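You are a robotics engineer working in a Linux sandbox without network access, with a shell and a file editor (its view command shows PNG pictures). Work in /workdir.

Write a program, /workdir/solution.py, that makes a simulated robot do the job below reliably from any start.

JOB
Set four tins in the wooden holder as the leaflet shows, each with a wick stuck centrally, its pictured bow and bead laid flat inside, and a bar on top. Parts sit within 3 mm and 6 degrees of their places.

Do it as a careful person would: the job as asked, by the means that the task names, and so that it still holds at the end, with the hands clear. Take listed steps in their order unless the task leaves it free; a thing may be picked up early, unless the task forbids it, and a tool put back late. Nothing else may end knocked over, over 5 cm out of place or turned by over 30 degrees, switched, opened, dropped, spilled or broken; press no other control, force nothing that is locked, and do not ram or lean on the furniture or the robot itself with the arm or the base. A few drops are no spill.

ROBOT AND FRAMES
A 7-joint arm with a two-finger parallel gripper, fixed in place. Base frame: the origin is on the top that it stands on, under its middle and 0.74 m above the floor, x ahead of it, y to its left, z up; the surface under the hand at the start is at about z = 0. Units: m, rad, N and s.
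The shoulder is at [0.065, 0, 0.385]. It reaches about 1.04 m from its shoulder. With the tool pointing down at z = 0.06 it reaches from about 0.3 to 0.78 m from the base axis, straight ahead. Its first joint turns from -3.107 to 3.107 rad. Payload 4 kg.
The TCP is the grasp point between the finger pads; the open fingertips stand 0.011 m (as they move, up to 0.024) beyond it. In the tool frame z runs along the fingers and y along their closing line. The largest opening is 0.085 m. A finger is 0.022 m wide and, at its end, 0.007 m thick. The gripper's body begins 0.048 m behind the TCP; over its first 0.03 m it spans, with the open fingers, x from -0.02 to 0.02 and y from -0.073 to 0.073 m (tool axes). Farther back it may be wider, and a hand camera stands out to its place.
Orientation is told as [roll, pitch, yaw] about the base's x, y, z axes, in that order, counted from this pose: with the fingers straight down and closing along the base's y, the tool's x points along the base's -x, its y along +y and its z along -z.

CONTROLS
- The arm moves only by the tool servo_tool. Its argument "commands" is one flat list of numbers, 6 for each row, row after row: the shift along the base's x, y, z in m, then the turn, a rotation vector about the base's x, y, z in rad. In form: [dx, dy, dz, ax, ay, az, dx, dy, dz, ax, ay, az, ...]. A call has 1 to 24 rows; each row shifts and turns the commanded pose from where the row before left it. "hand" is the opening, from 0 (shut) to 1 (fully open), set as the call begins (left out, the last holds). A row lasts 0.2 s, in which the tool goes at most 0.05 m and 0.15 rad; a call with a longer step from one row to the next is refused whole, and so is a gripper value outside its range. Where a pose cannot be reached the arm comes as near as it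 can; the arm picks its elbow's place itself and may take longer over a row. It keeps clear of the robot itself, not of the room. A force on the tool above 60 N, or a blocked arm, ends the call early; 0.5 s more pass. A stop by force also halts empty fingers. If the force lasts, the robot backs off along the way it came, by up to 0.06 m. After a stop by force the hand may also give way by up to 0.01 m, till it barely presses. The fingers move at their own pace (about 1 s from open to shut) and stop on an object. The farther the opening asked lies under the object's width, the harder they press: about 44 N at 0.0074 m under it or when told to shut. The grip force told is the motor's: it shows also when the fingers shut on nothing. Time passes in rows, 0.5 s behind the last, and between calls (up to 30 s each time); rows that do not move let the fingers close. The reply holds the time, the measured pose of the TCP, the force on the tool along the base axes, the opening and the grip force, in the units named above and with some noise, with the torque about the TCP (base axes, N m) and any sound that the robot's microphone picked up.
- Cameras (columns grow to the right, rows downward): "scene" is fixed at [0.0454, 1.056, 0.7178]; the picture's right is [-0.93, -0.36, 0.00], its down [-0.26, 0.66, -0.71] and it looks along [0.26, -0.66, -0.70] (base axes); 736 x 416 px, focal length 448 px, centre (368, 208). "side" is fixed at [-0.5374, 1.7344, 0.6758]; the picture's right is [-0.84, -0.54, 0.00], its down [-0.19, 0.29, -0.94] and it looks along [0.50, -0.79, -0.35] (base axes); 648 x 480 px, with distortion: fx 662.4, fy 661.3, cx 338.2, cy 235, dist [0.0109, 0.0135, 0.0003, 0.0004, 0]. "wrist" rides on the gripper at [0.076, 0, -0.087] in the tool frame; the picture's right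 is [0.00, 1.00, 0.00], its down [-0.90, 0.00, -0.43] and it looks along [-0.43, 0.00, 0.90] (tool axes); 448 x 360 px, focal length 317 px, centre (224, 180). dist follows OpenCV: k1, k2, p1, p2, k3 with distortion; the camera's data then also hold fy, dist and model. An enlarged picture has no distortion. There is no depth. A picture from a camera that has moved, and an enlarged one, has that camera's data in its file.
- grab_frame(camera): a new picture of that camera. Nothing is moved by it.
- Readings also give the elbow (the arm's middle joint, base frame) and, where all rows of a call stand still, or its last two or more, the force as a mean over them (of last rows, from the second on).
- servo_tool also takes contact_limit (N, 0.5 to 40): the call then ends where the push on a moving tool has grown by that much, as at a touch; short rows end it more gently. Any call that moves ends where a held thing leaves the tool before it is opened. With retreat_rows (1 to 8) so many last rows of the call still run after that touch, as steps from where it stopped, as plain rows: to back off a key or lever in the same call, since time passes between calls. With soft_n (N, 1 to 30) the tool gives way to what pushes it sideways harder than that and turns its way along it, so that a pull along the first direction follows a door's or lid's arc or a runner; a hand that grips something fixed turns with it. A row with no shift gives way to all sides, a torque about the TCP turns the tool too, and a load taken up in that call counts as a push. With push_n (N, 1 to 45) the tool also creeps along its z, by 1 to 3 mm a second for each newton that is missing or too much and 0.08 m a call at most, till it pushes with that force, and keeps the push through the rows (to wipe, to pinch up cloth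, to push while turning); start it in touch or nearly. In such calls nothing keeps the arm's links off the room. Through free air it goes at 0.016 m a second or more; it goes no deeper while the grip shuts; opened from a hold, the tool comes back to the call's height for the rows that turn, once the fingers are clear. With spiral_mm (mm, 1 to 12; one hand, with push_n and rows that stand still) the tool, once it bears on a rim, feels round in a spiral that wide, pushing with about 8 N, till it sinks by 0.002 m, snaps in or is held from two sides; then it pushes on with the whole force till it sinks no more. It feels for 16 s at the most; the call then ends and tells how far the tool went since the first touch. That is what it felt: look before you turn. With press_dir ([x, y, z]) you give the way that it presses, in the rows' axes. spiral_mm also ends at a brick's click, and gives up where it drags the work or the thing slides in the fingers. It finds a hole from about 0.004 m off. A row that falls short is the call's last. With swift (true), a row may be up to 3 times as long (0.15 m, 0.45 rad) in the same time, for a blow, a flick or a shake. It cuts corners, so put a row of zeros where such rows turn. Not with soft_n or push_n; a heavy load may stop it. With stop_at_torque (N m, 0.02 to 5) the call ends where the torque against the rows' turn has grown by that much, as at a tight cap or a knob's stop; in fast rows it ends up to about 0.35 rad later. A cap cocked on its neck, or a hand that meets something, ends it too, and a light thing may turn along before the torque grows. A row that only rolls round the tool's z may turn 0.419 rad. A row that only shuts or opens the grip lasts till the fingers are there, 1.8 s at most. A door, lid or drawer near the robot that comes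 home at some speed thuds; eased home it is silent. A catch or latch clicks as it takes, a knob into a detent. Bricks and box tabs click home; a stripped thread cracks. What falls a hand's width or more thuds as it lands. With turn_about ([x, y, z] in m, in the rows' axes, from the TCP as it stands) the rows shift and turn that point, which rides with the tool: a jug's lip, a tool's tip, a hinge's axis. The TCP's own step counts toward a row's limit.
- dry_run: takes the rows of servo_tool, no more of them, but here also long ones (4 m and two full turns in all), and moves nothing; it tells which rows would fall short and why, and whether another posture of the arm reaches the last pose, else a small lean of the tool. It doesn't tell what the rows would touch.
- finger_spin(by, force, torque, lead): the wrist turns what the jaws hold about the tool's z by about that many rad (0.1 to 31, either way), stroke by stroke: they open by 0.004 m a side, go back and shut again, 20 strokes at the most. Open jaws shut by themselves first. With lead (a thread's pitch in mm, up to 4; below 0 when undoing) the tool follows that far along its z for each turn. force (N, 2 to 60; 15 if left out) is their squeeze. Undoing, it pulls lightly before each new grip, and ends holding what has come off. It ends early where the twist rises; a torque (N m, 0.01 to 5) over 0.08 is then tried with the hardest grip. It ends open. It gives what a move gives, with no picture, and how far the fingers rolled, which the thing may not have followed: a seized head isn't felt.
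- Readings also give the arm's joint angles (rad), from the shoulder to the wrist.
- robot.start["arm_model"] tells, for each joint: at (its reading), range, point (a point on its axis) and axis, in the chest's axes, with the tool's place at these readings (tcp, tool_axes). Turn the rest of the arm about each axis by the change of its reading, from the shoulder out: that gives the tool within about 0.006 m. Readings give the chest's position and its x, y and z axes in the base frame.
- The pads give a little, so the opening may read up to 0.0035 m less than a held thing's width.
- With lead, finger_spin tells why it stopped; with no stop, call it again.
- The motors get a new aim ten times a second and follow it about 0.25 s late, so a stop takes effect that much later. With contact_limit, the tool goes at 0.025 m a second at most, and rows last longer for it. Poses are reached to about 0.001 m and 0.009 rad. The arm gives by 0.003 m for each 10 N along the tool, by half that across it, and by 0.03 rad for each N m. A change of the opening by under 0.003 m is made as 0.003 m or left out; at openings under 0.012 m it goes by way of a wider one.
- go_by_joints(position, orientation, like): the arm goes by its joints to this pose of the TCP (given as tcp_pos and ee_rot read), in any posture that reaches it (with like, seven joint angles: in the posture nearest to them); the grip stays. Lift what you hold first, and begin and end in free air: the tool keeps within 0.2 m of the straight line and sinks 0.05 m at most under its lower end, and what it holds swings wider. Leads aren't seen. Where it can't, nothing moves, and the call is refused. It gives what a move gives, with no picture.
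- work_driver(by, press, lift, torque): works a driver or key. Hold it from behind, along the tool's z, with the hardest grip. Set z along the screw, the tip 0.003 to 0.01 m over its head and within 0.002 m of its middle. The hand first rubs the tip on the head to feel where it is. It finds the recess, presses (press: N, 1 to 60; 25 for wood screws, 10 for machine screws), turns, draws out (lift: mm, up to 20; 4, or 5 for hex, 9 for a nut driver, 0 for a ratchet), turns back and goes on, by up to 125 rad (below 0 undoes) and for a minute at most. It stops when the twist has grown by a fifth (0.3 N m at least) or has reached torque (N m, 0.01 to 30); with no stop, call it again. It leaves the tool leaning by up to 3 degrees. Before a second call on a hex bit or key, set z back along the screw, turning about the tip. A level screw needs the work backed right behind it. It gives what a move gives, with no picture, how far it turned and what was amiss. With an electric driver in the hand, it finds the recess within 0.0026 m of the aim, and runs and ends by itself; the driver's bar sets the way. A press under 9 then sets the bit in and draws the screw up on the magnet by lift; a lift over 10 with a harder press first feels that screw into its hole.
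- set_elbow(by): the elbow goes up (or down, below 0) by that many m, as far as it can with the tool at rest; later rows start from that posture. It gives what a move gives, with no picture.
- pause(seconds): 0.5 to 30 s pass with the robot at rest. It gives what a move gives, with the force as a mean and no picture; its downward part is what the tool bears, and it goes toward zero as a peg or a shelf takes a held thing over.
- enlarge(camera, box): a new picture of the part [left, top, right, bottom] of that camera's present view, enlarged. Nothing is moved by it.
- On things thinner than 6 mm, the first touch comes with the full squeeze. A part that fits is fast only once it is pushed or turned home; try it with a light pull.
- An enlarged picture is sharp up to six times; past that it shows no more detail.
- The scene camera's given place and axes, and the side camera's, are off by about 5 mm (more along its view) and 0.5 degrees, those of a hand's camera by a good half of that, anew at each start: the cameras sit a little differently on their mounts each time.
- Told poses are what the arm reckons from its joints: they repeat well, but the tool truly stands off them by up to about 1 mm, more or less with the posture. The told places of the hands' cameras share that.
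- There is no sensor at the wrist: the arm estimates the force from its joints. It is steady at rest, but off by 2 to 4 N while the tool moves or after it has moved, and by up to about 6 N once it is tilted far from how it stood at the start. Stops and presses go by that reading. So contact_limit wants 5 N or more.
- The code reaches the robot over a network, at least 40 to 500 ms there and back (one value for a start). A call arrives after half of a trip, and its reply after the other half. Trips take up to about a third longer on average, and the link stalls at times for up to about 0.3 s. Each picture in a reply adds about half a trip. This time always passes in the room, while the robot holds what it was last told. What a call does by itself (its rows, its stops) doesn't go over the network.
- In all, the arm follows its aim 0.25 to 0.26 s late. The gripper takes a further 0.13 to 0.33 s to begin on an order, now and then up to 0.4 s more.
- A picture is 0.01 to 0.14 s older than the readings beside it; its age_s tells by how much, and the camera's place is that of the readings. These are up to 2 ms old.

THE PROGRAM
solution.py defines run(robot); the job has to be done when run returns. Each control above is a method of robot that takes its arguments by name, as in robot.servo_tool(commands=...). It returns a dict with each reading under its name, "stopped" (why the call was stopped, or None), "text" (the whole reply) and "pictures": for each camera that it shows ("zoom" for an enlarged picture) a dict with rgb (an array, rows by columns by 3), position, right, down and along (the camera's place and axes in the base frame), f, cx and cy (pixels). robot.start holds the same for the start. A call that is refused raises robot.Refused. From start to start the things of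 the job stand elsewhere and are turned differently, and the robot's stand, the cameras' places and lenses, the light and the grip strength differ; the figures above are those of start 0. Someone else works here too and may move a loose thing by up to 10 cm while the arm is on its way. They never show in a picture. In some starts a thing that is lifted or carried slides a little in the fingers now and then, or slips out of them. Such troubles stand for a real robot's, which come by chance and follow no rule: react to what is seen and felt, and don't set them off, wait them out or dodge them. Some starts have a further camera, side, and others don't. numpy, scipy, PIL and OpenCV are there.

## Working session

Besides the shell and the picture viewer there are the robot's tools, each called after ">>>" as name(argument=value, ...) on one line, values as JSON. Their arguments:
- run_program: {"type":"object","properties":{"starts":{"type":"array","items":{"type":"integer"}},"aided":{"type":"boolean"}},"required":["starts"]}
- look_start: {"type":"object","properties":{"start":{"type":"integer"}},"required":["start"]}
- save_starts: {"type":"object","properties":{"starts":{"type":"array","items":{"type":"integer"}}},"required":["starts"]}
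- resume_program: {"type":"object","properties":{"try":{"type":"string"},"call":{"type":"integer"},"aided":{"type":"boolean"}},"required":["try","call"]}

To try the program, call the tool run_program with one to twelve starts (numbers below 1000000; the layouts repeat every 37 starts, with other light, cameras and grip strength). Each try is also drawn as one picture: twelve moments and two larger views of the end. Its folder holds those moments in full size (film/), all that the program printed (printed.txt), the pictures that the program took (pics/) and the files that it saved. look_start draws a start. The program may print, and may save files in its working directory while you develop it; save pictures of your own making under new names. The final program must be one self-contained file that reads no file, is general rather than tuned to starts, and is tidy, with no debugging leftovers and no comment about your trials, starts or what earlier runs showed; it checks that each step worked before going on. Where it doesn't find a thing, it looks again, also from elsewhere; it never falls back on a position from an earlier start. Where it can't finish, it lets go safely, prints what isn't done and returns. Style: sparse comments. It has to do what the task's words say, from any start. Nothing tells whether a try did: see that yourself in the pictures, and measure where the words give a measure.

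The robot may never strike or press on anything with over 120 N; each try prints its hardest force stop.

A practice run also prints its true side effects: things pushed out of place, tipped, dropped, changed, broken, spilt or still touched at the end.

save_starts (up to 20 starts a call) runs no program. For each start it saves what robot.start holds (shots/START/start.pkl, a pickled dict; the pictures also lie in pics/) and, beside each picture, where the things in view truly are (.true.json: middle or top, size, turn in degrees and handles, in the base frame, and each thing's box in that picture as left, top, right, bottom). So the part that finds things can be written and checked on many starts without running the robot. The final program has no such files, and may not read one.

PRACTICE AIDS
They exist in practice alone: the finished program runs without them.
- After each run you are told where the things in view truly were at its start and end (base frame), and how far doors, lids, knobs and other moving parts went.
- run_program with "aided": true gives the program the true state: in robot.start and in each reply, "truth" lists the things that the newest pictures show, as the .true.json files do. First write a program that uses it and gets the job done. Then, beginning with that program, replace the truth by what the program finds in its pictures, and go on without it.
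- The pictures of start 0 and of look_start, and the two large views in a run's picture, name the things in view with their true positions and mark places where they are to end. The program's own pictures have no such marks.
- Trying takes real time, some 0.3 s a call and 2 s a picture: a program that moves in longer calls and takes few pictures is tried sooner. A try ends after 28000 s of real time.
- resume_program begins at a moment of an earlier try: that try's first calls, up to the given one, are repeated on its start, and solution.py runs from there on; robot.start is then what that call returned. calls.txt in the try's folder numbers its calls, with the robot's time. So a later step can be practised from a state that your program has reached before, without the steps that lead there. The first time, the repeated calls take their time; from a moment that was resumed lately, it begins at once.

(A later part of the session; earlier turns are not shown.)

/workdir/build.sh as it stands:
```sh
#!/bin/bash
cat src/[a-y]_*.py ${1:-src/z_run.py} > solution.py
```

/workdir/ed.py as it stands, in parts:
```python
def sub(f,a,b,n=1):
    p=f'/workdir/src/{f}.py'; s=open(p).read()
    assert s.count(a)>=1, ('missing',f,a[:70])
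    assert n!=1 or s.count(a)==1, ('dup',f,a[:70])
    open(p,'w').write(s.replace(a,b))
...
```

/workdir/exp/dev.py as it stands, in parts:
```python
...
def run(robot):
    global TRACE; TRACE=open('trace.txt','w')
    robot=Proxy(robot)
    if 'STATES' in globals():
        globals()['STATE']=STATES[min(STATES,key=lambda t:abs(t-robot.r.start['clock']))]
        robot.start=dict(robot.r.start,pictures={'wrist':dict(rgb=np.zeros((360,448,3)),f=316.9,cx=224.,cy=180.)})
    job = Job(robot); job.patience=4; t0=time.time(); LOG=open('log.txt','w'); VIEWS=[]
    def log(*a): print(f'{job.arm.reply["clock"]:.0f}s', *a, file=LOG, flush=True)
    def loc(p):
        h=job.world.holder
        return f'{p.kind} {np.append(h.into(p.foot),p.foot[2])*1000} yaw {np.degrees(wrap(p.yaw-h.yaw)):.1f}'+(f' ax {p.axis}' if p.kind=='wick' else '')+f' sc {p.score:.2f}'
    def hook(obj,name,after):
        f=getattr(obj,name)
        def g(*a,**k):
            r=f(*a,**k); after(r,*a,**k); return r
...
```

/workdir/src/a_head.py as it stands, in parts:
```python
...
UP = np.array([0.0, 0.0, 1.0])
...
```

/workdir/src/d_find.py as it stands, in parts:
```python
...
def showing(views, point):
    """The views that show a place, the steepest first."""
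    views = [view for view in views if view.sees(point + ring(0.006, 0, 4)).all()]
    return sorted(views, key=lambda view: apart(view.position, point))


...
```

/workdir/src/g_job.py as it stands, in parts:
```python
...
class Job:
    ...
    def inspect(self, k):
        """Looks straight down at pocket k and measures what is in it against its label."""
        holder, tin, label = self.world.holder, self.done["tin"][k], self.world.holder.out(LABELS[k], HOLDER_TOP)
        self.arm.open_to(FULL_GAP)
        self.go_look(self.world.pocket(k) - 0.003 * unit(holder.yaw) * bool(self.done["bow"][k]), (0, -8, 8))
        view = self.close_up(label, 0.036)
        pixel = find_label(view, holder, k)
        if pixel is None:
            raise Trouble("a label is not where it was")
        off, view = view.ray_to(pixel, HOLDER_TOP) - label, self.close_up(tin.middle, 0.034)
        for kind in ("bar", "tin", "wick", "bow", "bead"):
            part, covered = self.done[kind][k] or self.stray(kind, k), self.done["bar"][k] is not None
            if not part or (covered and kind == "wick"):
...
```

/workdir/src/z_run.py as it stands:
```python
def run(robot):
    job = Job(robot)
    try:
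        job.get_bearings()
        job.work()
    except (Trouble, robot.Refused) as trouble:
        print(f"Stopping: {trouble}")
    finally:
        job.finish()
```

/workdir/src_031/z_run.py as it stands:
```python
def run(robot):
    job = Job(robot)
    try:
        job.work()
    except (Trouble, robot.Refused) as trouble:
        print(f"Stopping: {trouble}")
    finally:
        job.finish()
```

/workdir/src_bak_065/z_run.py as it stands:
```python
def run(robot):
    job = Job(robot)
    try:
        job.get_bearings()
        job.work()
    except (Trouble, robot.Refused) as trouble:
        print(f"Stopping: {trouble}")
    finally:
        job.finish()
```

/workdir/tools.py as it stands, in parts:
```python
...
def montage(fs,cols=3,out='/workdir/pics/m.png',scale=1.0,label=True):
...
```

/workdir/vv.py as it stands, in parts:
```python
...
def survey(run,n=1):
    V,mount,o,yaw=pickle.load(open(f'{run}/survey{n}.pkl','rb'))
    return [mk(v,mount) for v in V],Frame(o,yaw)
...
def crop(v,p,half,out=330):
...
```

```bash
cd /workdir; head -473 src/d_find.py
```

```text
# ---------------------------------------------------------------- finding the parts

@dataclass(eq=False)
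class Part:
    kind: str
    foot: np.ndarray  # the middle of its underside
    yaw: float = 0.0  # along a bar; from a bow's tails to its knot
    axis: np.ndarray = field(default_factory=UP.copy)  # from a wick's tab to its tip
    tone: np.ndarray = None
    score: float = 0.0
    placed: bool = False
    flat: bool = True  # whether a bead's hole is known to be upright

    @property
    def frame(self):
        return Frame(self.foot, self.yaw)

    @property
    def middle(self):
        return self.foot + self.axis * {"tin": TIN_H, "wick": WICK_H, "bar": BAR_H, "bow": BOW_H, "bead": 2 * BEAD_MID}[self.kind] / 2

    @property
    def lying(self):
        return self.axis[2] < 0.7


class Palette:
    """The tones of the bench, the wood, the labels' paper and their inks, in this light."""

    def __init__(self, views, holder):
        grid = Grid(holder, 0.28, 0.001)
        tones, count = mosaic(views, grid, HOLDER_TOP, lambda view: view.tone)

        def middle(mask):
            return np.median(tones[mask & (count > 0)], axis=0)

        self.bench = middle(abs(grid.local).max(-1) > 0.11)
        self.wood = middle(holder_pattern(grid.local) > 0)
        inks = [[ndimage.binary_erosion(mask) for mask in label_ink(grid.local - label)] for label in LABELS]
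        self.inks = {"bead": [middle(disc) for disc, _ in inks], "bow": [middle(symbol) for _, symbol in inks]}
        paper = tones[np.any([np.all(abs(grid.local - label) < LABEL_HALF, -1) for label in LABELS], 0)]
        self.paper = np.median(paper[paper[:, 0] > np.percentile(paper[:, 0], 70)], axis=0)

    @staticmethod
    def off(view, tone):
        return np.hypot(view.tone[..., 1] - tone[1], view.tone[..., 2] - tone[2])

    def bare(self, view):
        return ramp(self.off(view, self.bench), 0.1, 0.06)

    def wooden(self, view):
        return ramp(self.off(view, self.wood), 0.24, 0.14)

    def grey(self, view):
        return ramp(self.off(view, self.paper), 0.2, 0.15) * (1 - self.bare(view))

    def creamy(self, view):
        return ramp(self.off(view, self.paper + [0, -0.01, -0.1]), 0.3, 0.15)

    def gaudy(self, view):
        plain = np.minimum.reduce([self.off(view, tone) for tone in (self.bench, self.wood, self.paper)])
        dark = np.median(view.tone[::4, ::4, 0]) - view.tone[..., 0]
        return np.maximum(ramp(plain, 0.17, 0.3), ramp(dark, 0.5, 0.8))


def mean_under(image, mask):
    kernel = np.float32(mask)
    return cv2.filter2D(image, -1, kernel / kernel.sum(), borderType=cv2.BORDER_REPLICATE)


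def summits(scores, least, spacing):
    """(row, column) of the local maxima above `least`, the best first."""
    rows, cols = np.nonzero((scores > least) & (scores == ndimage.maximum_filter(scores, 5)))
    found = []
    for k in np.argsort(-scores[rows, cols])[:3000]:
        if all(np.hypot(rows[k] - r, cols[k] - c) > spacing for r, c in found):
            found.append((rows[k], cols[k]))
    return found


def best_turn(step, half, yaws, score):
    """For each cell the best of score(local) over the yaws, and that yaw."""
    patch = Grid(Frame(np.zeros(3)), half, step).points(0)
    best, angle = None, 0.0
    for yaw in yaws:
        scores = score(Frame(np.zeros(3), yaw).into(patch))
        best = scores if best is None else np.maximum(best, scores)
        angle = np.where(scores >= best, yaw, angle)
    return best, angle


def inside(local, half):
    return np.all(abs(local) <= half, -1)


def spot_tins(views, area, palette):
    grid = Grid(*area, 0.002)
    grey, count = mosaic(views, grid, 0.022, palette.grey)
    grey[count == 0] = 1
    radius = np.linalg.norm(Grid(grid.frame, 0.04, grid.step).local, axis=-1)
    scores = mean_under(grey, radius < 0.025) - mean_under(grey, (radius > 0.032) & (radius < 0.038))
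    return [Part("tin", grid.place(col, row), score=scores[row, col]) for row, col in summits(scores, 0.5, 20)]


def spot_bars(views, area, palette, holder):
    grid = Grid(*area, 0.0015)
    wood, _ = mosaic(views, grid, 0.009, palette.wooden)
    local = holder.into(grid.points(0))
    wood[np.all((local > HOLDER_LOW - 0.001) & (local < HOLDER_HIGH + 0.001), -1)] = 0
    scores, yaws = best_turn(grid.step, 0.047, np.radians(np.arange(0, 180, 5)), lambda local: (
        mean_under(wood, inside(local, BAR_HALF))
        - mean_under(wood, inside(local, BAR_HALF + 0.007) & ~inside(local, BAR_HALF + 0.002))))
    return [Part("bar", grid.place(col, row), grid.frame.yaw + yaws[row, col], score=scores[row, col])
            for row, col in summits(scores, 0.5, 12)]


def spot_trinkets(views, area, palette, holder):
    """Bows and beads, told apart by their shape."""
    grid = Grid(*area, 0.0008)
    gaudy, _ = mosaic(views, grid, 0.009, palette.gaudy)
    tones, _ = mosaic(views, grid, 0.009, lambda view: view.tone)
    blobs, _ = ndimage.label(cv2.morphologyEx(np.uint8(gaudy > 0.5), cv2.MORPH_OPEN, np.ones((3, 3))))
    found = []
    for k, box in enumerate(ndimage.find_objects(blobs), 1):
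        mask = ndimage.binary_fill_holes(blobs[box] == k)
        if not 110e-6 < mask.sum() * grid.step ** 2 < 340e-6:
            continue
        cells = np.argwhere(mask)[:, ::-1] + [box[1].start, box[0].start]
        sizes, ways = np.linalg.eigh(np.cov(cells.T * grid.step))
        short, long = np.sqrt(sizes)
        foot = grid.place(*cells.mean(0))
        if any(inside(holder.into(foot) - label, LABEL_HALF) for label in LABELS) or short < 0.0023 or long > 0.008:
            continue
        tone = np.median(tones[box][ndimage.binary_erosion(mask)], axis=0)
        found.append(Part("bow" if long > 1.3 * short else "bead", foot, grid.frame.yaw + heading(ways[:, 0]), tone=tone))
    return found


def ridge(middle, left, right):
    """How much the middle stands out from both its sides, from 0 to 1."""
    weights = np.float32([1, 4, 4])
    strength = np.maximum(((middle - left) * (middle - right)) @ weights, 0)
    return strength / (strength + 0.06 ** 2)


def spot_standing_wicks(views, area, palette):
    """An upright line runs toward the point below the camera in every picture."""
    grid = Grid(*area, 0.001)
    total, count = 0.0, 0.0
    for view in views:
        pixels = np.float32(np.indices(view.free.shape)[::-1]).transpose(1, 2, 0)
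        away = pixels - view.project(at_height(view.position, 0.0))
        side = away[..., ::-1] * [1, -1] / (np.linalg.norm(away, axis=-1, keepdims=True) + 1e-6)
        side = np.float32(side * 0.0025 * view.scale(view.ray_to(view.centre, 0.03)))
        sides = (cv2.remap(view.tone, np.float32(pixels + s * side), None, cv2.INTER_LINEAR,
                           borderMode=cv2.BORDER_REPLICATE) for s in (1, -1))
        lines = cv2.dilate(ridge(view.tone, *sides) * palette.creamy(view), np.ones((3, 3)))
        heights = np.linspace(0.017, 0.052, 6)
        seen = (view.warp(grid, heights[0], view.free) > 0.99) & (view.warp(grid, heights[-1], view.free) > 0.99)
        total = total + seen * np.mean([view.warp(grid, z, lines) for z in heights], axis=0) ** 2
        count = count + seen
    scores = np.float32(total / (count + 0.5))
    return [Part("wick", grid.place(col, row), score=scores[row, col]) for row, col in summits(scores, 0.2, 5)]


def spot_lying_wicks(views, area, palette):
    """Thin, level lines of about a wick's length; either end may be the tab."""
    found = []
    for view in views:
        grid = Grid(Frame(view.ray_to(view.centre, 0.0)), 0.16, 0.0008)
        tone = view.warp(grid, 0.006, view.tone)
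        gate = ndimage.binary_erosion(view.warp(grid, 0.006, view.free) > 0.99, iterations=5)
        gate = gate * view.warp(grid, 0.006, palette.creamy(view))
        patch = Grid(grid.frame, 0.04, grid.step).points(0)
        best, angle = np.zeros(grid.shape, np.float32), np.zeros(grid.shape)
        for yaw in np.radians(np.arange(0, 180, 6)):
            side = unit(yaw + np.pi / 2)[:2] * 0.0024 / grid.step
            lines = ridge(tone, *(cv2.warpAffine(tone, np.c_[np.eye(2), s * side], grid.shape) for s in (1, -1))) * gate
            along, across = np.moveaxis(Frame(grid.frame.origin, yaw).into(patch), -1, 0)
            scores = (mean_under(lines, (abs(across) < 0.0005) & (abs(along) < 0.021))
                      - 1.5 * mean_under(lines, (abs(across) < 0.0005) & (abs(abs(along) - 0.036) < 0.004)))
            angle = np.where(scores > best, yaw, angle)
            best = np.maximum(best, scores)
        for row, col in summits(best, 0.4, 15):
            middle, axis = grid.place(col, row, 0.006), unit(angle[row, col])
            if abs(area[0].into(middle)).max() < area[1]:
                found.append(Part("wick", middle - axis * WICK_H / 2, axis=axis, score=best[row, col]))
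    return found


def square_to(axis):
    """Two unit vectors at right angles to an axis."""
    first = np.cross(axis, UP if abs(axis[2]) < 0.7 else unit(0))
    return np.array([first, np.cross(axis, first)]) / np.linalg.norm(first)


def circle(axis, radius, n):
    return ring(radius, 0, n)[:, :2] @ square_to(axis)


def tab_ring(foot, axis, n):
    return foot + 0.0008 * axis + circle(axis, TAB_R, n)


def loop(points):
    """A closed curve as points and tangents."""
    return points, np.roll(points, -1, 0) - np.roll(points, 1, 0)


LINE, EDGE, HUE = None, (1, 6, 6), (0.05, 6, 6)


def trace(view, points, tangents, mark, reach):
    """Looks across an outline for a thin LINE, an EDGE or a change of HUE; gives pixels, normals and weights."""
    pixels = view.project(points)
    along = view.project(points + 1e-4 * tangents / np.linalg.norm(tangents, axis=1, keepdims=True)) - pixels
    scale, step = view.scale(points.mean(0)), 0.0002
    length = np.linalg.norm(along, axis=1)
    normals = along[:, ::-1] * [1, -1] / (length[:, None] + 1e-9)
    pad, n = 13, int(round(reach / step))
    offsets = np.arange(-n - pad, n + pad + 1) * step
    probes = np.float32(np.clip(pixels[:, None] + normals[:, None] * (offsets * scale)[:, None], -9, 9e3))
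    tone = cv2.remap(view.tone, probes, None, cv2.INTER_LINEAR)
    usable = cv2.remap(view.free, probes, None, cv2.INTER_LINEAR).min(1) > 0.99
    if mark is LINE:
        middle, side = ndimage.uniform_filter1d(tone, 9, axis=1), ndimage.uniform_filter1d(tone, 3, axis=1)
        strength = ((middle - np.roll(side, 11, 1)) * (middle - np.roll(side, -11, 1))) @ [1, 4, 4]
        usable &= length > 0.17e-4 * scale
    else:
        width = max(2, int(round(1 / scale / step)))
        strength = ((np.roll(tone, width, 1) - np.roll(tone, -width, 1)) ** 2 * mark).sum(-1)
    strength, offsets = np.sqrt(np.maximum(strength, 0))[:, pad - 1:1 - pad], offsets[pad - 1:1 - pad]
    tops = (strength[:, 1:-1] >= strength[:, :-2]) & (strength[:, 1:-1] >= strength[:, 2:])
    k = 1 + np.argmax(tops * strength[:, 1:-1] * (1 - 0.6 * (offsets[1:-1] / reach) ** 2), axis=1)
    rows = np.arange(len(k))
    a, top, b = (strength[rows, k + d] for d in (-1, 0, 1))
    found = offsets[k] + step * np.clip(0.5 * (b - a) / np.maximum(2 * top - a - b, 1e-9), -1, 1)
    weights = tops[rows, k - 1] * ramp(top, 0.04, 0.14)
    return pixels + normals * (found * scale)[:, None], normals / scale, np.where(usable, weights, np.nan)


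def fit_outline(views, model, start, spread, reaches):
    """Fits model(x, view), a list of (points, tangents, mark), to the pictures.

    Gives x and, for each item of the list, the share of it that the pictures bear out.
    """
    x = start = np.array(start, float)
    if not views:
        return x, [0.0, 0.0]
    for reach in reaches:
        traces = [[trace(view, *curve, reach) for curve in model(x, view)] for view in views]
        weights = np.nan_to_num(np.concatenate([t[2] for row in traces for t in row]))

        def misses(y):
            return np.concatenate([((view.project(curve[0]) - t[0]) * t[1]).sum(1)
                                   for view, row in zip(views, traces) for curve, t in zip(model(y, view), row)])

        miss = misses(x)
        slopes = np.column_stack([(misses(x + 0.01 * d) - miss) * 100 for d in np.diag(spread)])
        step = np.zeros(len(x))
        for _ in range(8):
            trust = weights / (1 + ((miss + slopes @ step) / max(0.0003, reach / 3)) ** 2) ** 2 / 0.0008 ** 2
            step = -np.linalg.solve((slopes.T * trust) @ slopes + np.eye(len(x)),
                                    (slopes.T * trust) @ miss + (x - start) / spread)
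        x = x + step * spread
    shares = []
    for curves in zip(*[[trace(view, *curve, 0.0008)[2] for curve in model(x, view)] for view in views]):
        weights = np.concatenate(curves)
        shares.append(np.nansum(weights) / max(np.isfinite(weights).sum(), 0.4 * len(curves[0])))
    return x, shares


def showing(views, point):
    """The views that show a place, the steepest first."""
    views = [view for view in views if view.sees(point + ring(0.006, 0, 4)).all()]
    return sorted(views, key=lambda view: apart(view.position, point))


def tipped(axis, by):
    """The axis tipped by two small angles."""
    axis = axis + np.asarray(by) @ square_to(axis)
    return axis / np.linalg.norm(axis)


def stem_line(foot, axis, spots):
    return foot + np.outer(spots, axis), np.tile(axis, (len(spots), 1)), LINE


def fit_wick(views, wick, reaches=(0.003, 0.0015, 0.001), lift=0.003, sway=0.03, held=False):
    """The wick as the pictures show it, scored by its tab and, unless the fingers hide that, its stem."""
    def model(x, view):
        axis = tipped(wick.axis, x[3:])
        tab = (*loop(tab_ring(x[:3], axis, 32)), EDGE)
        return [tab] if held else [tab, stem_line(x[:3], axis, np.linspace(0.01, WICK_H - 0.003, 16))]

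    x, shares = fit_outline(views, model, [*wick.foot, 0, 0], np.array([0.005, 0.005, lift, sway, sway]), reaches)
    axis = tipped(wick.axis, x[3:])
    return replace(wick, foot=x[:3], axis=axis, yaw=heading(axis) if wick.lying else wick.yaw, score=np.prod(shares))


def fit_tip(view, wick):
    """An upright wick by its tip, from above: parts beside it may hide its tab."""
    tip, along = loop(ring(STEM_R, WICK_H - 0.0004, 16))
    fits = [fit_outline([view], lambda x, view: [(at_height(x, wick.foot[2]) + tip, along, HUE)], wick.foot[:2] + by[:2],
                        np.array([0.002, 0.002]), (0.0012, 0.0008, 0.0005)) for by in [np.zeros(3), *ring(0.0015, 0, 6)]]
    x, shares = max(fits, key=lambda fit: fit[1][0] - 30 * apart(fit[0], wick.foot))
    return replace(wick, foot=at_height(x, wick.foot[2]), score=ramp(shares[0], 0.4, 1))


def fit_lying_wick(views, wick):
    """Fits the stem, then looks along its line for the tab and the tip."""
    x, shares = fit_outline(views, lambda x, view: [stem_line(x[:3], tipped(wick.axis, x[3:]), np.linspace(-0.016, 0.016, 14))],
                            [*wick.middle, 0, 0], np.array([0.005, 0.005, 0.003, 0.1, 0.1]), (0.004, 0.002, 0.001))
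    middle, axis = x[:3], tipped(wick.axis, x[3:])
    if shares[0] < 0.6 or not 0 < middle[2] < 0.025:
        return replace(wick, score=0.0)
    spots = np.arange(-55, 56) * 0.001
    across = np.cross(axis, UP)

    def borne_out(points, tangents, mark):
        points = (middle + points + spots[:, None, None] * axis).reshape(-1, 3)
        weights = np.array([trace(view, points, np.tile(tangents, (len(spots), 1)), mark, 0.0008)[2] for view in views])
        weights = weights.reshape(len(views), len(spots), -1)
        return np.nansum(weights, (0, 2)) / np.maximum(np.isfinite(weights).sum((0, 2)), 1)

    stem = borne_out(np.zeros((1, 3)), axis[None], LINE)
    tab = borne_out(*loop(tab_ring(np.zeros(3), axis, 16)), EDGE)
    beside = borne_out(np.outer([-0.013, -0.011, 0.011, 0.013], across), np.tile(across, (4, 1)), EDGE)
    options = []
    for way in (1, -1):
        for k in range(11, 44):
            line_from_tab, at = stem[::way][k:], k if way > 0 else -1 - k
            score = (line_from_tab[10:51].mean() * tab[at] * (1 - 0.6 * beside[at])
                     * (1 - 0.8 * line_from_tab[57:65].mean()) * (1 - 0.8 * stem[::way][k - 11:k - 4].mean()))
            options.append((score, spots[at], way))
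    score, spot, way = max(options)
    found = fit_wick(views, replace(wick, foot=middle + spot * axis, axis=way * axis), (0.0015, 0.001), 0.002, 0.05)
    return replace(found, score=score)


def fit_rim(views, tin, reaches=(0.005, 0.0025, 0.001)):
    rim, along = loop(ring(TIN_R, TIN_H - 0.0005, 60))
    x, shares = fit_outline(views, lambda x, view: [(at_height(x, tin.foot[2]) + rim, along, HUE)],
                            tin.foot[:2], np.array([0.01, 0.01]), reaches)
    return replace(tin, foot=at_height(x, tin.foot[2]), score=shares[0])


def fit_tin(views, tin):
    """Finds a tin by its rim. The rim's gleam pulls that fit aside, so the edge of the floor refines it."""
    tin = fit_rim(views, tin)
    edge, along = loop(ring(FLOOR_R, TIN_FLOOR, 72))

    def shown(view):
        eye = view.position - tin.foot - edge
        return np.linalg.norm((edge + eye * (TIN_H - TIN_FLOOR) / eye[:, 2:])[:, :2], axis=1) < TIN_R - 0.0028

    x, _ = fit_outline([view for view in views if view.scale(tin.foot) > 2500 and shown(view).sum() > 20],
                       lambda x, view: [(at_height(x, tin.foot[2]) + edge[shown(view)], along[shown(view)], EDGE)],
                       tin.foot[:2], np.array([0.0012, 0.0012]), (0.0016, 0.0012, 0.0008))
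    return replace(tin, foot=at_height(x, tin.foot[2]))


def fit_bar(views, bar, reaches=(0.0035, 0.002, 0.001)):
    """Fits the edges of a bar's top and its hole."""
    def model(x, view):
        frame, top = Frame(x, x[2]), bar.foot[2] + BAR_H - 0.0008
        sides = frame.out(list(itertools.product(np.linspace(-0.034, 0.034, 16), (-BAR_HALF[1], BAR_HALF[1]))), top)
        ends = frame.out(list(itertools.product((-BAR_HALF[0], BAR_HALF[0]), (-0.004, 0, 0.004))), top)
        return [(sides, np.tile(unit(x[2]), (len(sides), 1)), EDGE), (*loop(frame.out([0, 0], top) + ring(0.0032, 0, 20)), EDGE),
                (ends, np.tile(unit(x[2] + np.pi / 2), (len(ends), 1)), EDGE)]

    x, shares = fit_outline(views, model, [*bar.foot[:2], bar.yaw], np.array([0.01, 0.01, 0.2]), reaches)
    return replace(bar, foot=at_height(x, bar.foot[2]), yaw=x[2], score=min(shares[:2]))


# Ellipsoids: middle (x, y, z), half-lengths, and turn about z. A bow's x runs from its tails to its knot.
BOW_LOBES = np.array([[0.0012, 0, 0.004, 0.0029, 0.0024, 0.004, 0]] + [
    [x, side * y, z, a, b, c, side * twist] for side in (1, -1) for x, y, z, a, b, c, twist in (
        (0.0, 0.0064, 0.0037, 0.003, 0.0049, 0.0036, 0.23),
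        (0.003, 0.0061, 0.0037, 0.0031, 0.0052, 0.0036, -0.42),
        (-0.0036, 0.0037, 0.0024, 0.0016, 0.0038, 0.0018, 0.85))])
BEAD_LOBES = np.array([[0, 0, BEAD_MID, BEAD_R - 0.0002, BEAD_R - 0.0002, BEAD_R - 0.0003, 0]])


def cover(lobes, place, eye, rays):
    """How far each ray lies inside the shape, from 0 to 1."""
    frame, depth = Frame(place, place[3]), -np.ones(len(rays))
    for lobe in lobes:
        squash = turn(-UP * (frame.yaw + lobe[6])) / lobe[3:6, None]
        start, ways = squash @ (eye - frame.out(lobe[:2], place[2] + lobe[2])), rays @ squash.T
        miss = np.sqrt(np.maximum(start @ start - (ways @ start) ** 2 / (ways ** 2).sum(1), 0))
        depth = np.maximum(depth, (1 - miss) * lobe[3:6].mean())
    return 0.5 + 0.5 * np.tanh(depth / 0.0004)


def contour(lobes, part, view, hidden):
    """Points and tangents, from the part's foot, of its outline as a view shows it."""
    place, points, tangents = np.append(part.foot, part.yaw), [], []
    for k, lobe in enumerate(lobes):
        stretch, middle = turn(UP * (part.yaw + lobe[6])) * lobe[3:6], part.frame.out(lobe[:2], part.foot[2] + lobe[2])
        eye = np.linalg.solve(stretch, view.position - middle)
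        rim, along = loop(middle + circle(eye / np.linalg.norm(eye), 1.0, 24 if len(lobes) > 1 else 60) @ stretch.T)
        shown = cover(np.delete(lobes, k, 0), place, view.position, rim - view.position) < 0.1
        shown &= view.sample(rim, hidden) < 0.01
        points.append(rim[shown] - part.foot)
        tangents.append(along[shown])
    return np.vstack(points), np.vstack(tangents)


def coloured_like(part, tone, seen, palette):
    """How well each tone matches a bow's or a bead's, from 0 to 1; a black one stands out only by being dark."""
    vivid = np.linalg.norm((part.tone - palette.paper)[1:])
    alike = ramp(np.linalg.norm((tone - part.tone)[..., 1:], axis=-1) / max(vivid, 0.5), 0.55, 0.35)
    if vivid < 0.3:
        darkest, usual = np.percentile(tone[seen][:, 0], [3, 70])
        alike = alike * ramp((tone[..., 0] - darkest) / max(usual - darkest, 0.5), 0.55, 0.35) * (darkest < usual - 0.5)
    return np.maximum(alike, ndimage.binary_fill_holes(alike > 0.5) & (alike <= 0.5))


def spot_in_tin(view, tin, part, palette):
    """The part, moved to the largest patch of its colour in a tin."""
    grid = Grid(Frame(tin.foot), 0.024, 0.0005)
    points, within = grid.points(part.middle[2]), np.linalg.norm(grid.local, axis=-1) < FLOOR_R
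    alike = coloured_like(part, view.sample(points, view.tone), within, palette) * within * view.sees(points)
    blobs, count = ndimage.label(ndimage.binary_opening(alike > 0.5, np.ones((5, 5))))
    if not count:
        return part
    cells = np.argwhere(blobs == 1 + np.bincount(blobs.ravel())[1:].argmax())[:, ::-1]
    return replace(part, foot=grid.place(*cells.mean(0), part.foot[2]), yaw=heading(np.linalg.eigh(np.cov(cells.T))[1][:, 0]))


def fit_trinket(views, part, palette, wicks=()):
    """Fits a bow or a bead, by its colour and, in close-ups, its outline; wicks may stand before it."""
    lobes, sights, hidden = BOW_LOBES if part.kind == "bow" else BEAD_LOBES, [], {}
    points = Grid(Frame(part.foot), 0.018, 0.0005).points(part.middle[2])
    for view in views:
        hidden[view] = np.zeros(view.free.shape, bool)
        for wick in wicks:
            if apart(wick.foot, view.position) < apart(part.foot, view.position) or wick.lying:
                hidden[view] |= view.outline(np.vstack([wick.foot + s * wick.axis + ring(0.002, 0, 8) for s in (0.004, WICK_H)]))
        tone, seen = view.sample(points, view.tone), view.sees(points) & (view.sample(points, hidden[view]) < 0.01)
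        if seen.sum() < 300:
            continue
        sights.append((view.position, (points - view.position)[seen], coloured_like(part, tone, seen, palette)[seen]))
    if not any(alike.any() for *_, alike in sights):
        return replace(part, score=0.0)
    coloured = np.concatenate([alike for *_, alike in sights])

    def shape(x):
        return np.concatenate([cover(lobes, np.array([x[0], x[1], part.foot[2], x[2]]), eye, rays) for eye, rays, _ in sights])

    def by_outline(start):
        curves = {view: contour(lobes, replace(part, foot=at_height(start, part.foot[2]), yaw=start[2]), view, hidden[view])
                  for view in views}

        def model(x, view):
            spin = turn((x[2] - start[2]) * UP).T
            return [(at_height(x, part.foot[2]) + curves[view][0] @ spin, curves[view][1] @ spin, EDGE)]

        x, shares = fit_outline([view for view in views if len(curves[view][0]) > 8], model, start,
                                np.array([0.003, 0.003, 0.15 if part.kind == "bow" else 1e-4]), (0.0015, 0.001, 0.0007))
        return shares[0] * (shape(x) @ coloured) / max(shape(x).sum(), 1), x

    starts = [np.array([*part.foot[:2], part.yaw + a]) for a in ((0, np.pi) if part.kind == "bow" else (0,))]
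    fits = [least_squares(lambda x: shape(x) - coloured, start, x_scale=[0.001, 0.001, 0.1], max_nfev=25) for start in starts]
    x = min(fits, key=lambda fit: fit.cost).x
    if views[0].scale(part.foot) > 4000:
        score, x = max(by_outline(starts[0]), by_outline(x), key=lambda fit: fit[0])
    else:
        score = np.minimum(shape(x), coloured).sum() / np.maximum(shape(x), coloured).sum()
    return replace(part, foot=at_height(x, part.foot[2]), yaw=wrap(x[2]) if part.kind == "bow" else part.yaw, score=score)
```

```bash
cd /workdir; ls runs | tr '\n' ' ' | cut -c1-1500; echo; grep -n -B3 -A14 '!!.*bow' runs/038_start1/log.txt | grep -v '^[0-9]*-    ' | tr -s ' ' | cut -c1-200 | head -70
```

```text
002_start1 003_start2 004_start0 005_start0 006_start0 007_start0 008_start0 009_start0 010_start0 011_start0 012_start0 013_start0 014_start0 015_start0 016_start0 017_start16 017_start7 018_start15 018_start16 018_start18 018_start7 019_start0 020_start0 020_start2 020_start5 021_start0 021_start2 021_start5 022_start0 022_start2 022_start5 023_start0 023_start2 023_start5 024_start0 024_start2 024_start5 025_start2 026_start2 027_start0 028_start0 029_start0 030_start0 031_start0 032_start0 032_start2 033_start0 034_start0 035_start0 036_start0 037_start0 038_start0 038_start1 038_start2 038_start3 038_start4 038_start5 039_start5 040_start5 041_start5 042_start4 043_start0 043_start1 043_start2 043_start3 043_start4 043_start5 043_start6 043_start7 043_start8 043_start9 044_start3 045_start3 046_start3 047_start3 048_start3 049_start3 050_start3 051_start3 052_start3 053_start3 054_start3 055_start3 056_start3 057_start3 058_start3 059_start3 060_start3 061_start3 062_start3 063_start3 064_start3 065_start3 066_start8 067_start8 068_start8 069_start8 070_start10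 070_start2 070_start3 070_start5 070_start6 070_start8 

232-1081s feel [ -5.19 1.58 -13.25] False z 32.4 F [ 1. 0.1 -0.1]
233-1087s took gap 0.0228 18.3 q [ 0.5 0.9 -0.3 2.3 -0.4 0.3 -0.6]
234-1092s STOP stopped in row 16: the held thing left the tool; the commanded pose is now the measured one gap 0.0191
235:!! bow 3: the arm was stopped: stopped in row 16: the held thing left the tool; the commanded pose is now the measured one
236-1203s STOCK 592 
247-1203s PLAN 2 bow [-144.01 -32.39 0. ] yaw -63.2 sc 0.85 cost 0.0 direct True rights False lean [ 0. -0. 0.] twist 0.54 w 0.032
248-1224s look #87 bow [-144.08 -31.98 0. ] yaw -63.1 sc 0.77 d [-0.07 0.41] 0.1 TRUE [-143.09 -31.6 4. ] yaw -63 tilt 0
249-1228s feel [ 0.43 0.05 -14.13] False z 25.6 F [1.8 0. 0.6]
250-1234s took gap 0.0228 18.1 q [ 1.3 0.8 -0.2 2.1 0.6 0.3 -0. ]
251-1238s STOP stopped in row 13: the held thing left the tool; the commanded pose is now the measured one gap 0.0156
252:!! bow 3: the arm was stopped: stopped in row 13: the held thing left the tool; the commanded pose is now the measured one
253-1336s STOCK 650 
263:!! bow 3: no bow was found
264:!! Stopping: bow 3 could not be put in
265:!! Not done: bow 3, bow 4, bead 1, bead 2, bead 3, bead 4, bar 1, bar 2, bar 3, bar 4
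266-!! real 652
```

```bash
cd /workdir; grep -h '!!' runs/*/log.txt | grep -E 'left the tool|slipped|slid' | sed 's/in row [0-9]*//; s/ [1-4]:/:/' | cut -c1-90 | sort | uniq -c; grep -n -B6 -A12 '!! bar' runs/070_start10/log.txt | grep -E 'PLAN|!!|STOP.*left|    bar' | tr -s ' ' | cut -c1-170
```

```text
      5 !! bar: the arm was stopped: stopped : the held thing left the tool; the commanded pose is
      3 !! bead: the bead has slid in the fingers
      2 !! bow: the arm was stopped: stopped : the held thing left the tool; the commanded pose is
      4 !! bow: the bow has slid in the fingers
      1 !! tin: the arm was stopped: stopped : the held thing left the tool; the commanded pose is
      6 !! tin: the tin has slid in the fingers
      1 !! wick: the arm was stopped: stopped : the held thing left the tool; the commanded pose i
     19 !! wick: the wick has slid in the fingers
418-1865s PLAN 1 bar [-180. 20. 0.] yaw 90.1 sc 0.90 cost 0.0 direct True rights False lean [ 0. -0. 0.] twist -0.01 w 0.026
421-1882s STOP stopped in row 3: the held thing left the tool; the commanded pose is now the measured one gap 0.0108
422:!! bar 2: the arm was stopped: stopped in row 3: the held thing left the tool; the commanded pose is now the measured one
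424- bar [-180.94 19.5 0. ] yaw 90.4 sc 0.97 
425- bar [134.88 125.94 0. ] yaw 132.2 sc 0.88 
426- bar [147.72 273.39 0. ] yaw 129.4 sc 0.87
428-1986s PLAN 1 bar [-180.94 19.5 0. ] yaw 90.4 sc 0.97 cost 0.0 direct True rights False lean [ 0. -0. 0.] twist -0.01 w 0.026
438-2027s PLAN None bar [44.15 43.78 30. ] yaw 90.7 sc 1.00 cost 0.0 direct True rights False lean [ 0. -0. 0.] twist 0.43 w 0.026
442-2049s STOP stopped in row 2: the held thing left the tool; the commanded pose is now the measured one gap 0.0108
443:!! bar 2: the arm was stopped: stopped in row 2: the held thing left the tool; the commanded pose is now the measured one
445- bar [-180.19 19.77 0. ] yaw 89.3 sc 0.99 
446- bar [147.57 273.47 0. ] yaw 129.4 sc 0.88 
447- bar [134.68 125.87 0. ] yaw 132.2 sc 0.83
450-2148s PLAN None bead [31.21 43.38 8. ] yaw 0.1 sc 0.91 cost 0.0 direct False rights False lean [-0. -6. 0.] twist -1.24 w 0.0172
557-2711s PLAN 3 bar [147.57 273.47 0. ] yaw 129.4 sc 0.88 cost 1.17 direct False rights False lean [ 13. -15. 0.] twist -0.53 w 0.085
560-2727s STOP stopped in row 3: the held thing left the tool; the commanded pose is now the measured one gap 0.0736
561:!! bar 4: the arm was stopped: stopped in row 3: the held thing left the tool; the commanded pose is now the measured one
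563- bar [147.48 273.74 0. ] yaw 129.4 sc 0.95
565-2832s PLAN 3 bar [147.48 273.74 0. ] yaw 129.4 sc 0.95 cost 1.17 direct False rights False lean [ 13. -15. 0.] twist -0.53 w 0.085
571-2863s PLAN 3 bar [-180. 100. 0.] yaw -179.9 sc 1.00 cost 0.0 direct True rights False lean [ 0. -0. 0.] twist 1.56 w 0.026
```

```bash
cd /workdir; sed -n 226,263p runs/038_start1/log.txt | tr -s ' ' | cut -c1-170; ls runs/038_start1 | tr '\n' ' '
```

```text
1053s STOP stopped in row 2: the force on the tool changed by as much as was asked; the commanded pose now lies on the row's line, as far along as the tool got gap 0.0099
1053s feel [-0. -0. -8.] True z 40.6 F [0.7 0. 0.1]
1056s glide left 0.04
1064s INSPECT #85 1 | tin [ 0.19 -0.2 ] 0.0 m0.09 s1.00 t0 | wick [-1.48 0.18] 0.0 m0.57 s1.00 t0 | bow [11.4 0.18] 0.7 m0.81 s0.95 t0
1064s PLAN 2 bow [ -68.96 -153.13 4. ] yaw -14.8 sc 0.85 cost 0.8 direct False rights False lean [ 6. 23. -0.] twist -1.0 w 0.032
1073s look #86 bow [ -67.98 -152.91 4. ] yaw -14.7 sc 0.91 d [0.99 0.21] 0.2 TRUE [ -68.13 -152.63 8. ] yaw -15 tilt 0
1081s feel [ -5.19 1.58 -13.25] False z 32.4 F [ 1. 0.1 -0.1]
1087s took gap 0.0228 18.3 q [ 0.5 0.9 -0.3 2.3 -0.4 0.3 -0.6]
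1092s STOP stopped in row 16: the held thing left the tool; the commanded pose is now the measured one gap 0.0191
!! bow 3: the arm was stopped: stopped in row 16: the held thing left the tool; the commanded pose is now the measured one
1203s STOCK 592 
 bar [-151.76 152.79 0. ] yaw 118.7 sc 0.95 
 bar [ 85.79 250.21 0. ] yaw 147.0 sc 0.91 
 bar [-242.76 147.23 0. ] yaw 100.3 sc 0.90 
 bar [262.27 222.5 0. ] yaw 132.0 sc 0.88 
 bead [ -69.26 -199.13 4. ] yaw -157.2 sc 0.88 
 bow [-144.01 -32.39 0. ] yaw -63.2 sc 0.85 
 bead [ 57.2 -199.26 4. ] yaw -124.3 sc 0.84 
 bow [ -26.93 -153.34 4. ] yaw 20.4 sc 0.84 
 bead [ 15.11 -199.5 4. ] yaw -89.2 sc 0.83 
 bead [ -26.96 -199.2 4. ] yaw -120.5 sc 0.82
1203s PLAN 2 bow [-144.01 -32.39 0. ] yaw -63.2 sc 0.85 cost 0.0 direct True rights False lean [ 0. -0. 0.] twist 0.54 w 0.032
1224s look #87 bow [-144.08 -31.98 0. ] yaw -63.1 sc 0.77 d [-0.07 0.41] 0.1 TRUE [-143.09 -31.6 4. ] yaw -63 tilt 0
1228s feel [ 0.43 0.05 -14.13] False z 25.6 F [1.8 0. 0.6]
1234s took gap 0.0228 18.1 q [ 1.3 0.8 -0.2 2.1 0.6 0.3 -0. ]
1238s STOP stopped in row 13: the held thing left the tool; the commanded pose is now the measured one gap 0.0156
!! bow 3: the arm was stopped: stopped in row 13: the held thing left the tool; the commanded pose is now the measured one
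1336s STOCK 650 
 bar [-242.7 147.49 0. ] yaw 99.7 sc 0.96 
 bar [-152.18 153.11 0. ] yaw 118.8 sc 0.94 
 bar [ 86.18 250.05 0. ] yaw 147.0 sc 0.94 
 bar [261.74 222.49 0. ] yaw 131.1 sc 0.79 
 bead [ -69.19 -199.25 4. ] yaw -144.6 sc 0.88 
 bead [ 57.13 -199.2 4. ] yaw 145.3 sc 0.84 
 bow [ -27.11 -153.11 4. ] yaw 20.0 sc 0.84 
 bead [ 15.12 -199.1 4. ] yaw -69.2 sc 0.83 
 bead [ -27.33 -199.22 4. ] yaw -167.1 sc 0.83
!! bow 3: no bow was found
calls.txt film film.png log.txt pics printed.txt solution.py state_bow0_572.pkl state_bow1_615.pkl state_bow2_685.pkl state_tin0_102.pkl state_tin1_224.pkl state_tin2_252.pkl state_tin3_275.pkl state_wick0_300.pkl state_wick1_342.pkl state_wick2_393.pkl state_wick3_449.pkl survey1.pkl survey2.pkl survey3.pkl survey4.pkl trace.txt views.pkl 
```

View /workdir/runs/038_start1/film.png

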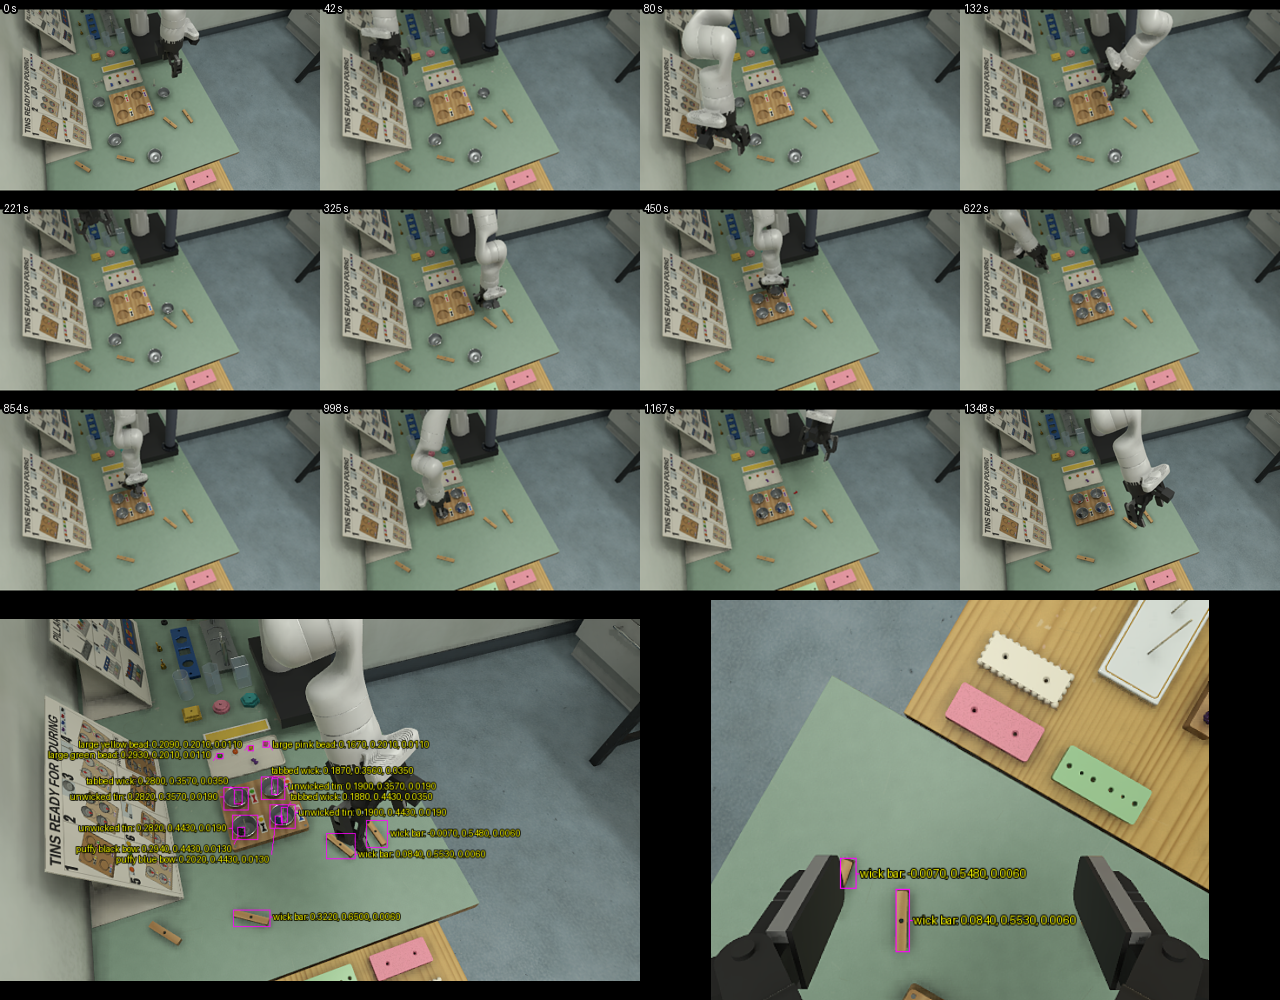

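```bash
cd /workdir; cat lib.py | head -20; python -c "
from vv import *
V,h=survey('runs/038_start1',4)
vs=showing(V,h.origin)[:2]
ims=[crop(v,h.origin+0.01*UP,0.14,700)[0] for v in vs]
montage(ims,2)
"
```

```text
import glob
exec(compile(''.join(open(f).read() for f in sorted(glob.glob('/workdir/src/[a-y]_*.py'))),'solution','exec'))
import pickle
def load(s,run='*'):
    f=sorted(glob.glob(f'/workdir/runs/{run}_start{s}/data.pkl'))[-1]
    D,o,yaw=pickle.load(open(f,'rb'))
    D=[(t,stitch([[dict(p,rgb=p['rgb'][y:y+360,x:x+448]) for x in (0,448)] for y in (0,360)]) if p['rgb'].shape[0]>360 else p,P,A,g) for t,p,P,A,g in D]
    V=[(tag,View(p,g).mounted(np.zeros(7))) for tag,p,P,A,g in D]
    S=[v for t,v in V if t=='survey']; C=[v for t,v in V if t=='cal']
    h,sc=find_holder(C[0],o,0.03,0.001,yaw+np.radians(np.arange(-5,5.1,1)))
    return S,C,h
def loadcal(s,run='*'):
    S,C,h=load(s,run); e,h=calibrate(S+C,h)
    for v in S+C: v.mounted(e)
    return S,C,h
```

View /workdir/pics/m.png

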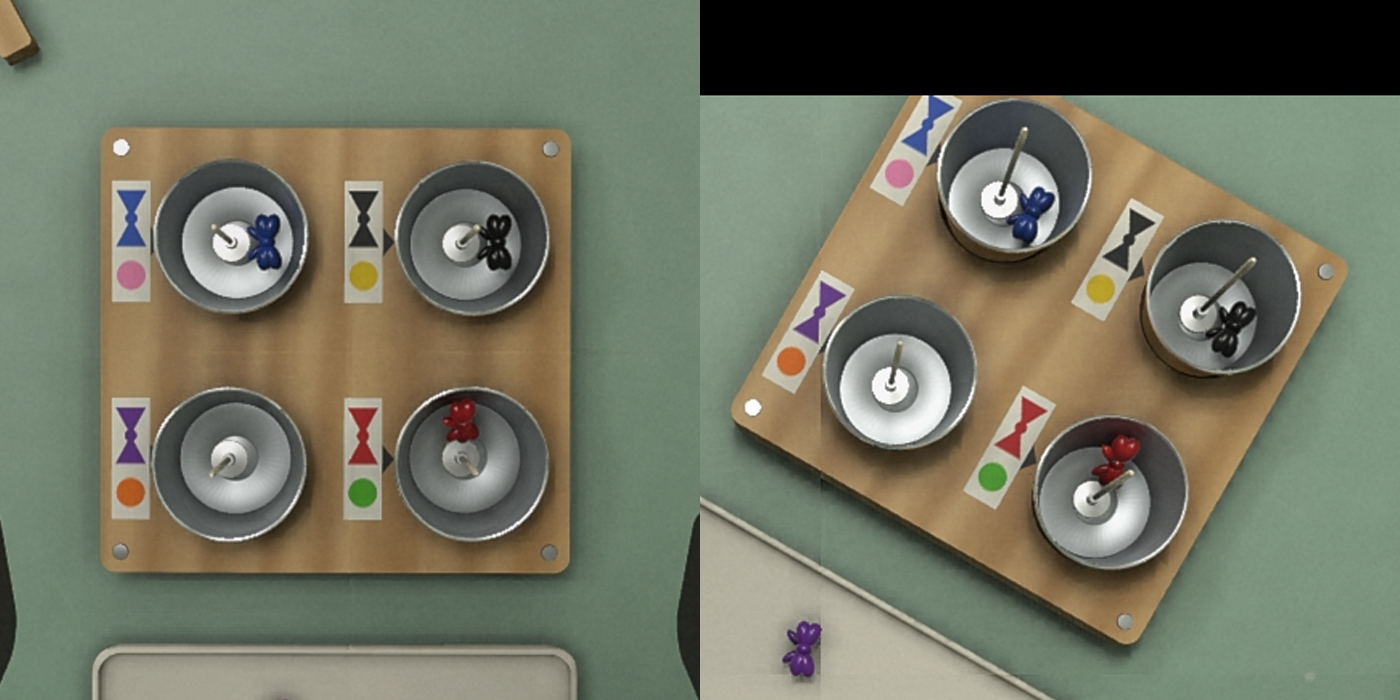

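```bash
cd /workdir; cat ed.py; python - <<'E'
from ed import *
sub('g_job','bool(self.done["bow"][k]), (0, -8, 8))','bool(self.done["bow"][k]), (0,))')
E
sed -i 's/job.patience=4; //' exp/dev.py; ./build.sh exp/dev.py
```

```text
def sub(f,a,b,n=1):
    p=f'/workdir/src/{f}.py'; s=open(p).read()
    assert s.count(a)>=1, ('missing',f,a[:70])
    assert n!=1 or s.count(a)==1, ('dup',f,a[:70])
    open(p,'w').write(s.replace(a,b))
def fn(f,name,new):
    """replace def/class block by name"""
    import re
    p=f'/workdir/src/{f}.py'; L=open(p).read().split('\n')
    idx=[i for i,l in enumerate(L) if re.match(r'\s*(def|class) '+name+r'\b',l)]
    assert len(idx)==1,(name,idx)
    i=idx[0]; ind=len(L[i])-len(L[i].lstrip()); j=i+1
    while j<len(L) and (not L[j].strip() or len(L[j])-len(L[j].lstrip())>ind): j+=1
    while not L[j-1].strip(): j-=1
    if not new.strip():
        while j<len(L) and not L[j].strip(): j+=1
        L[i:j]=[]
    else: L[i:j]=new.strip('\n').split('\n')
    open(p,'w').write('\n'.join(L))
```

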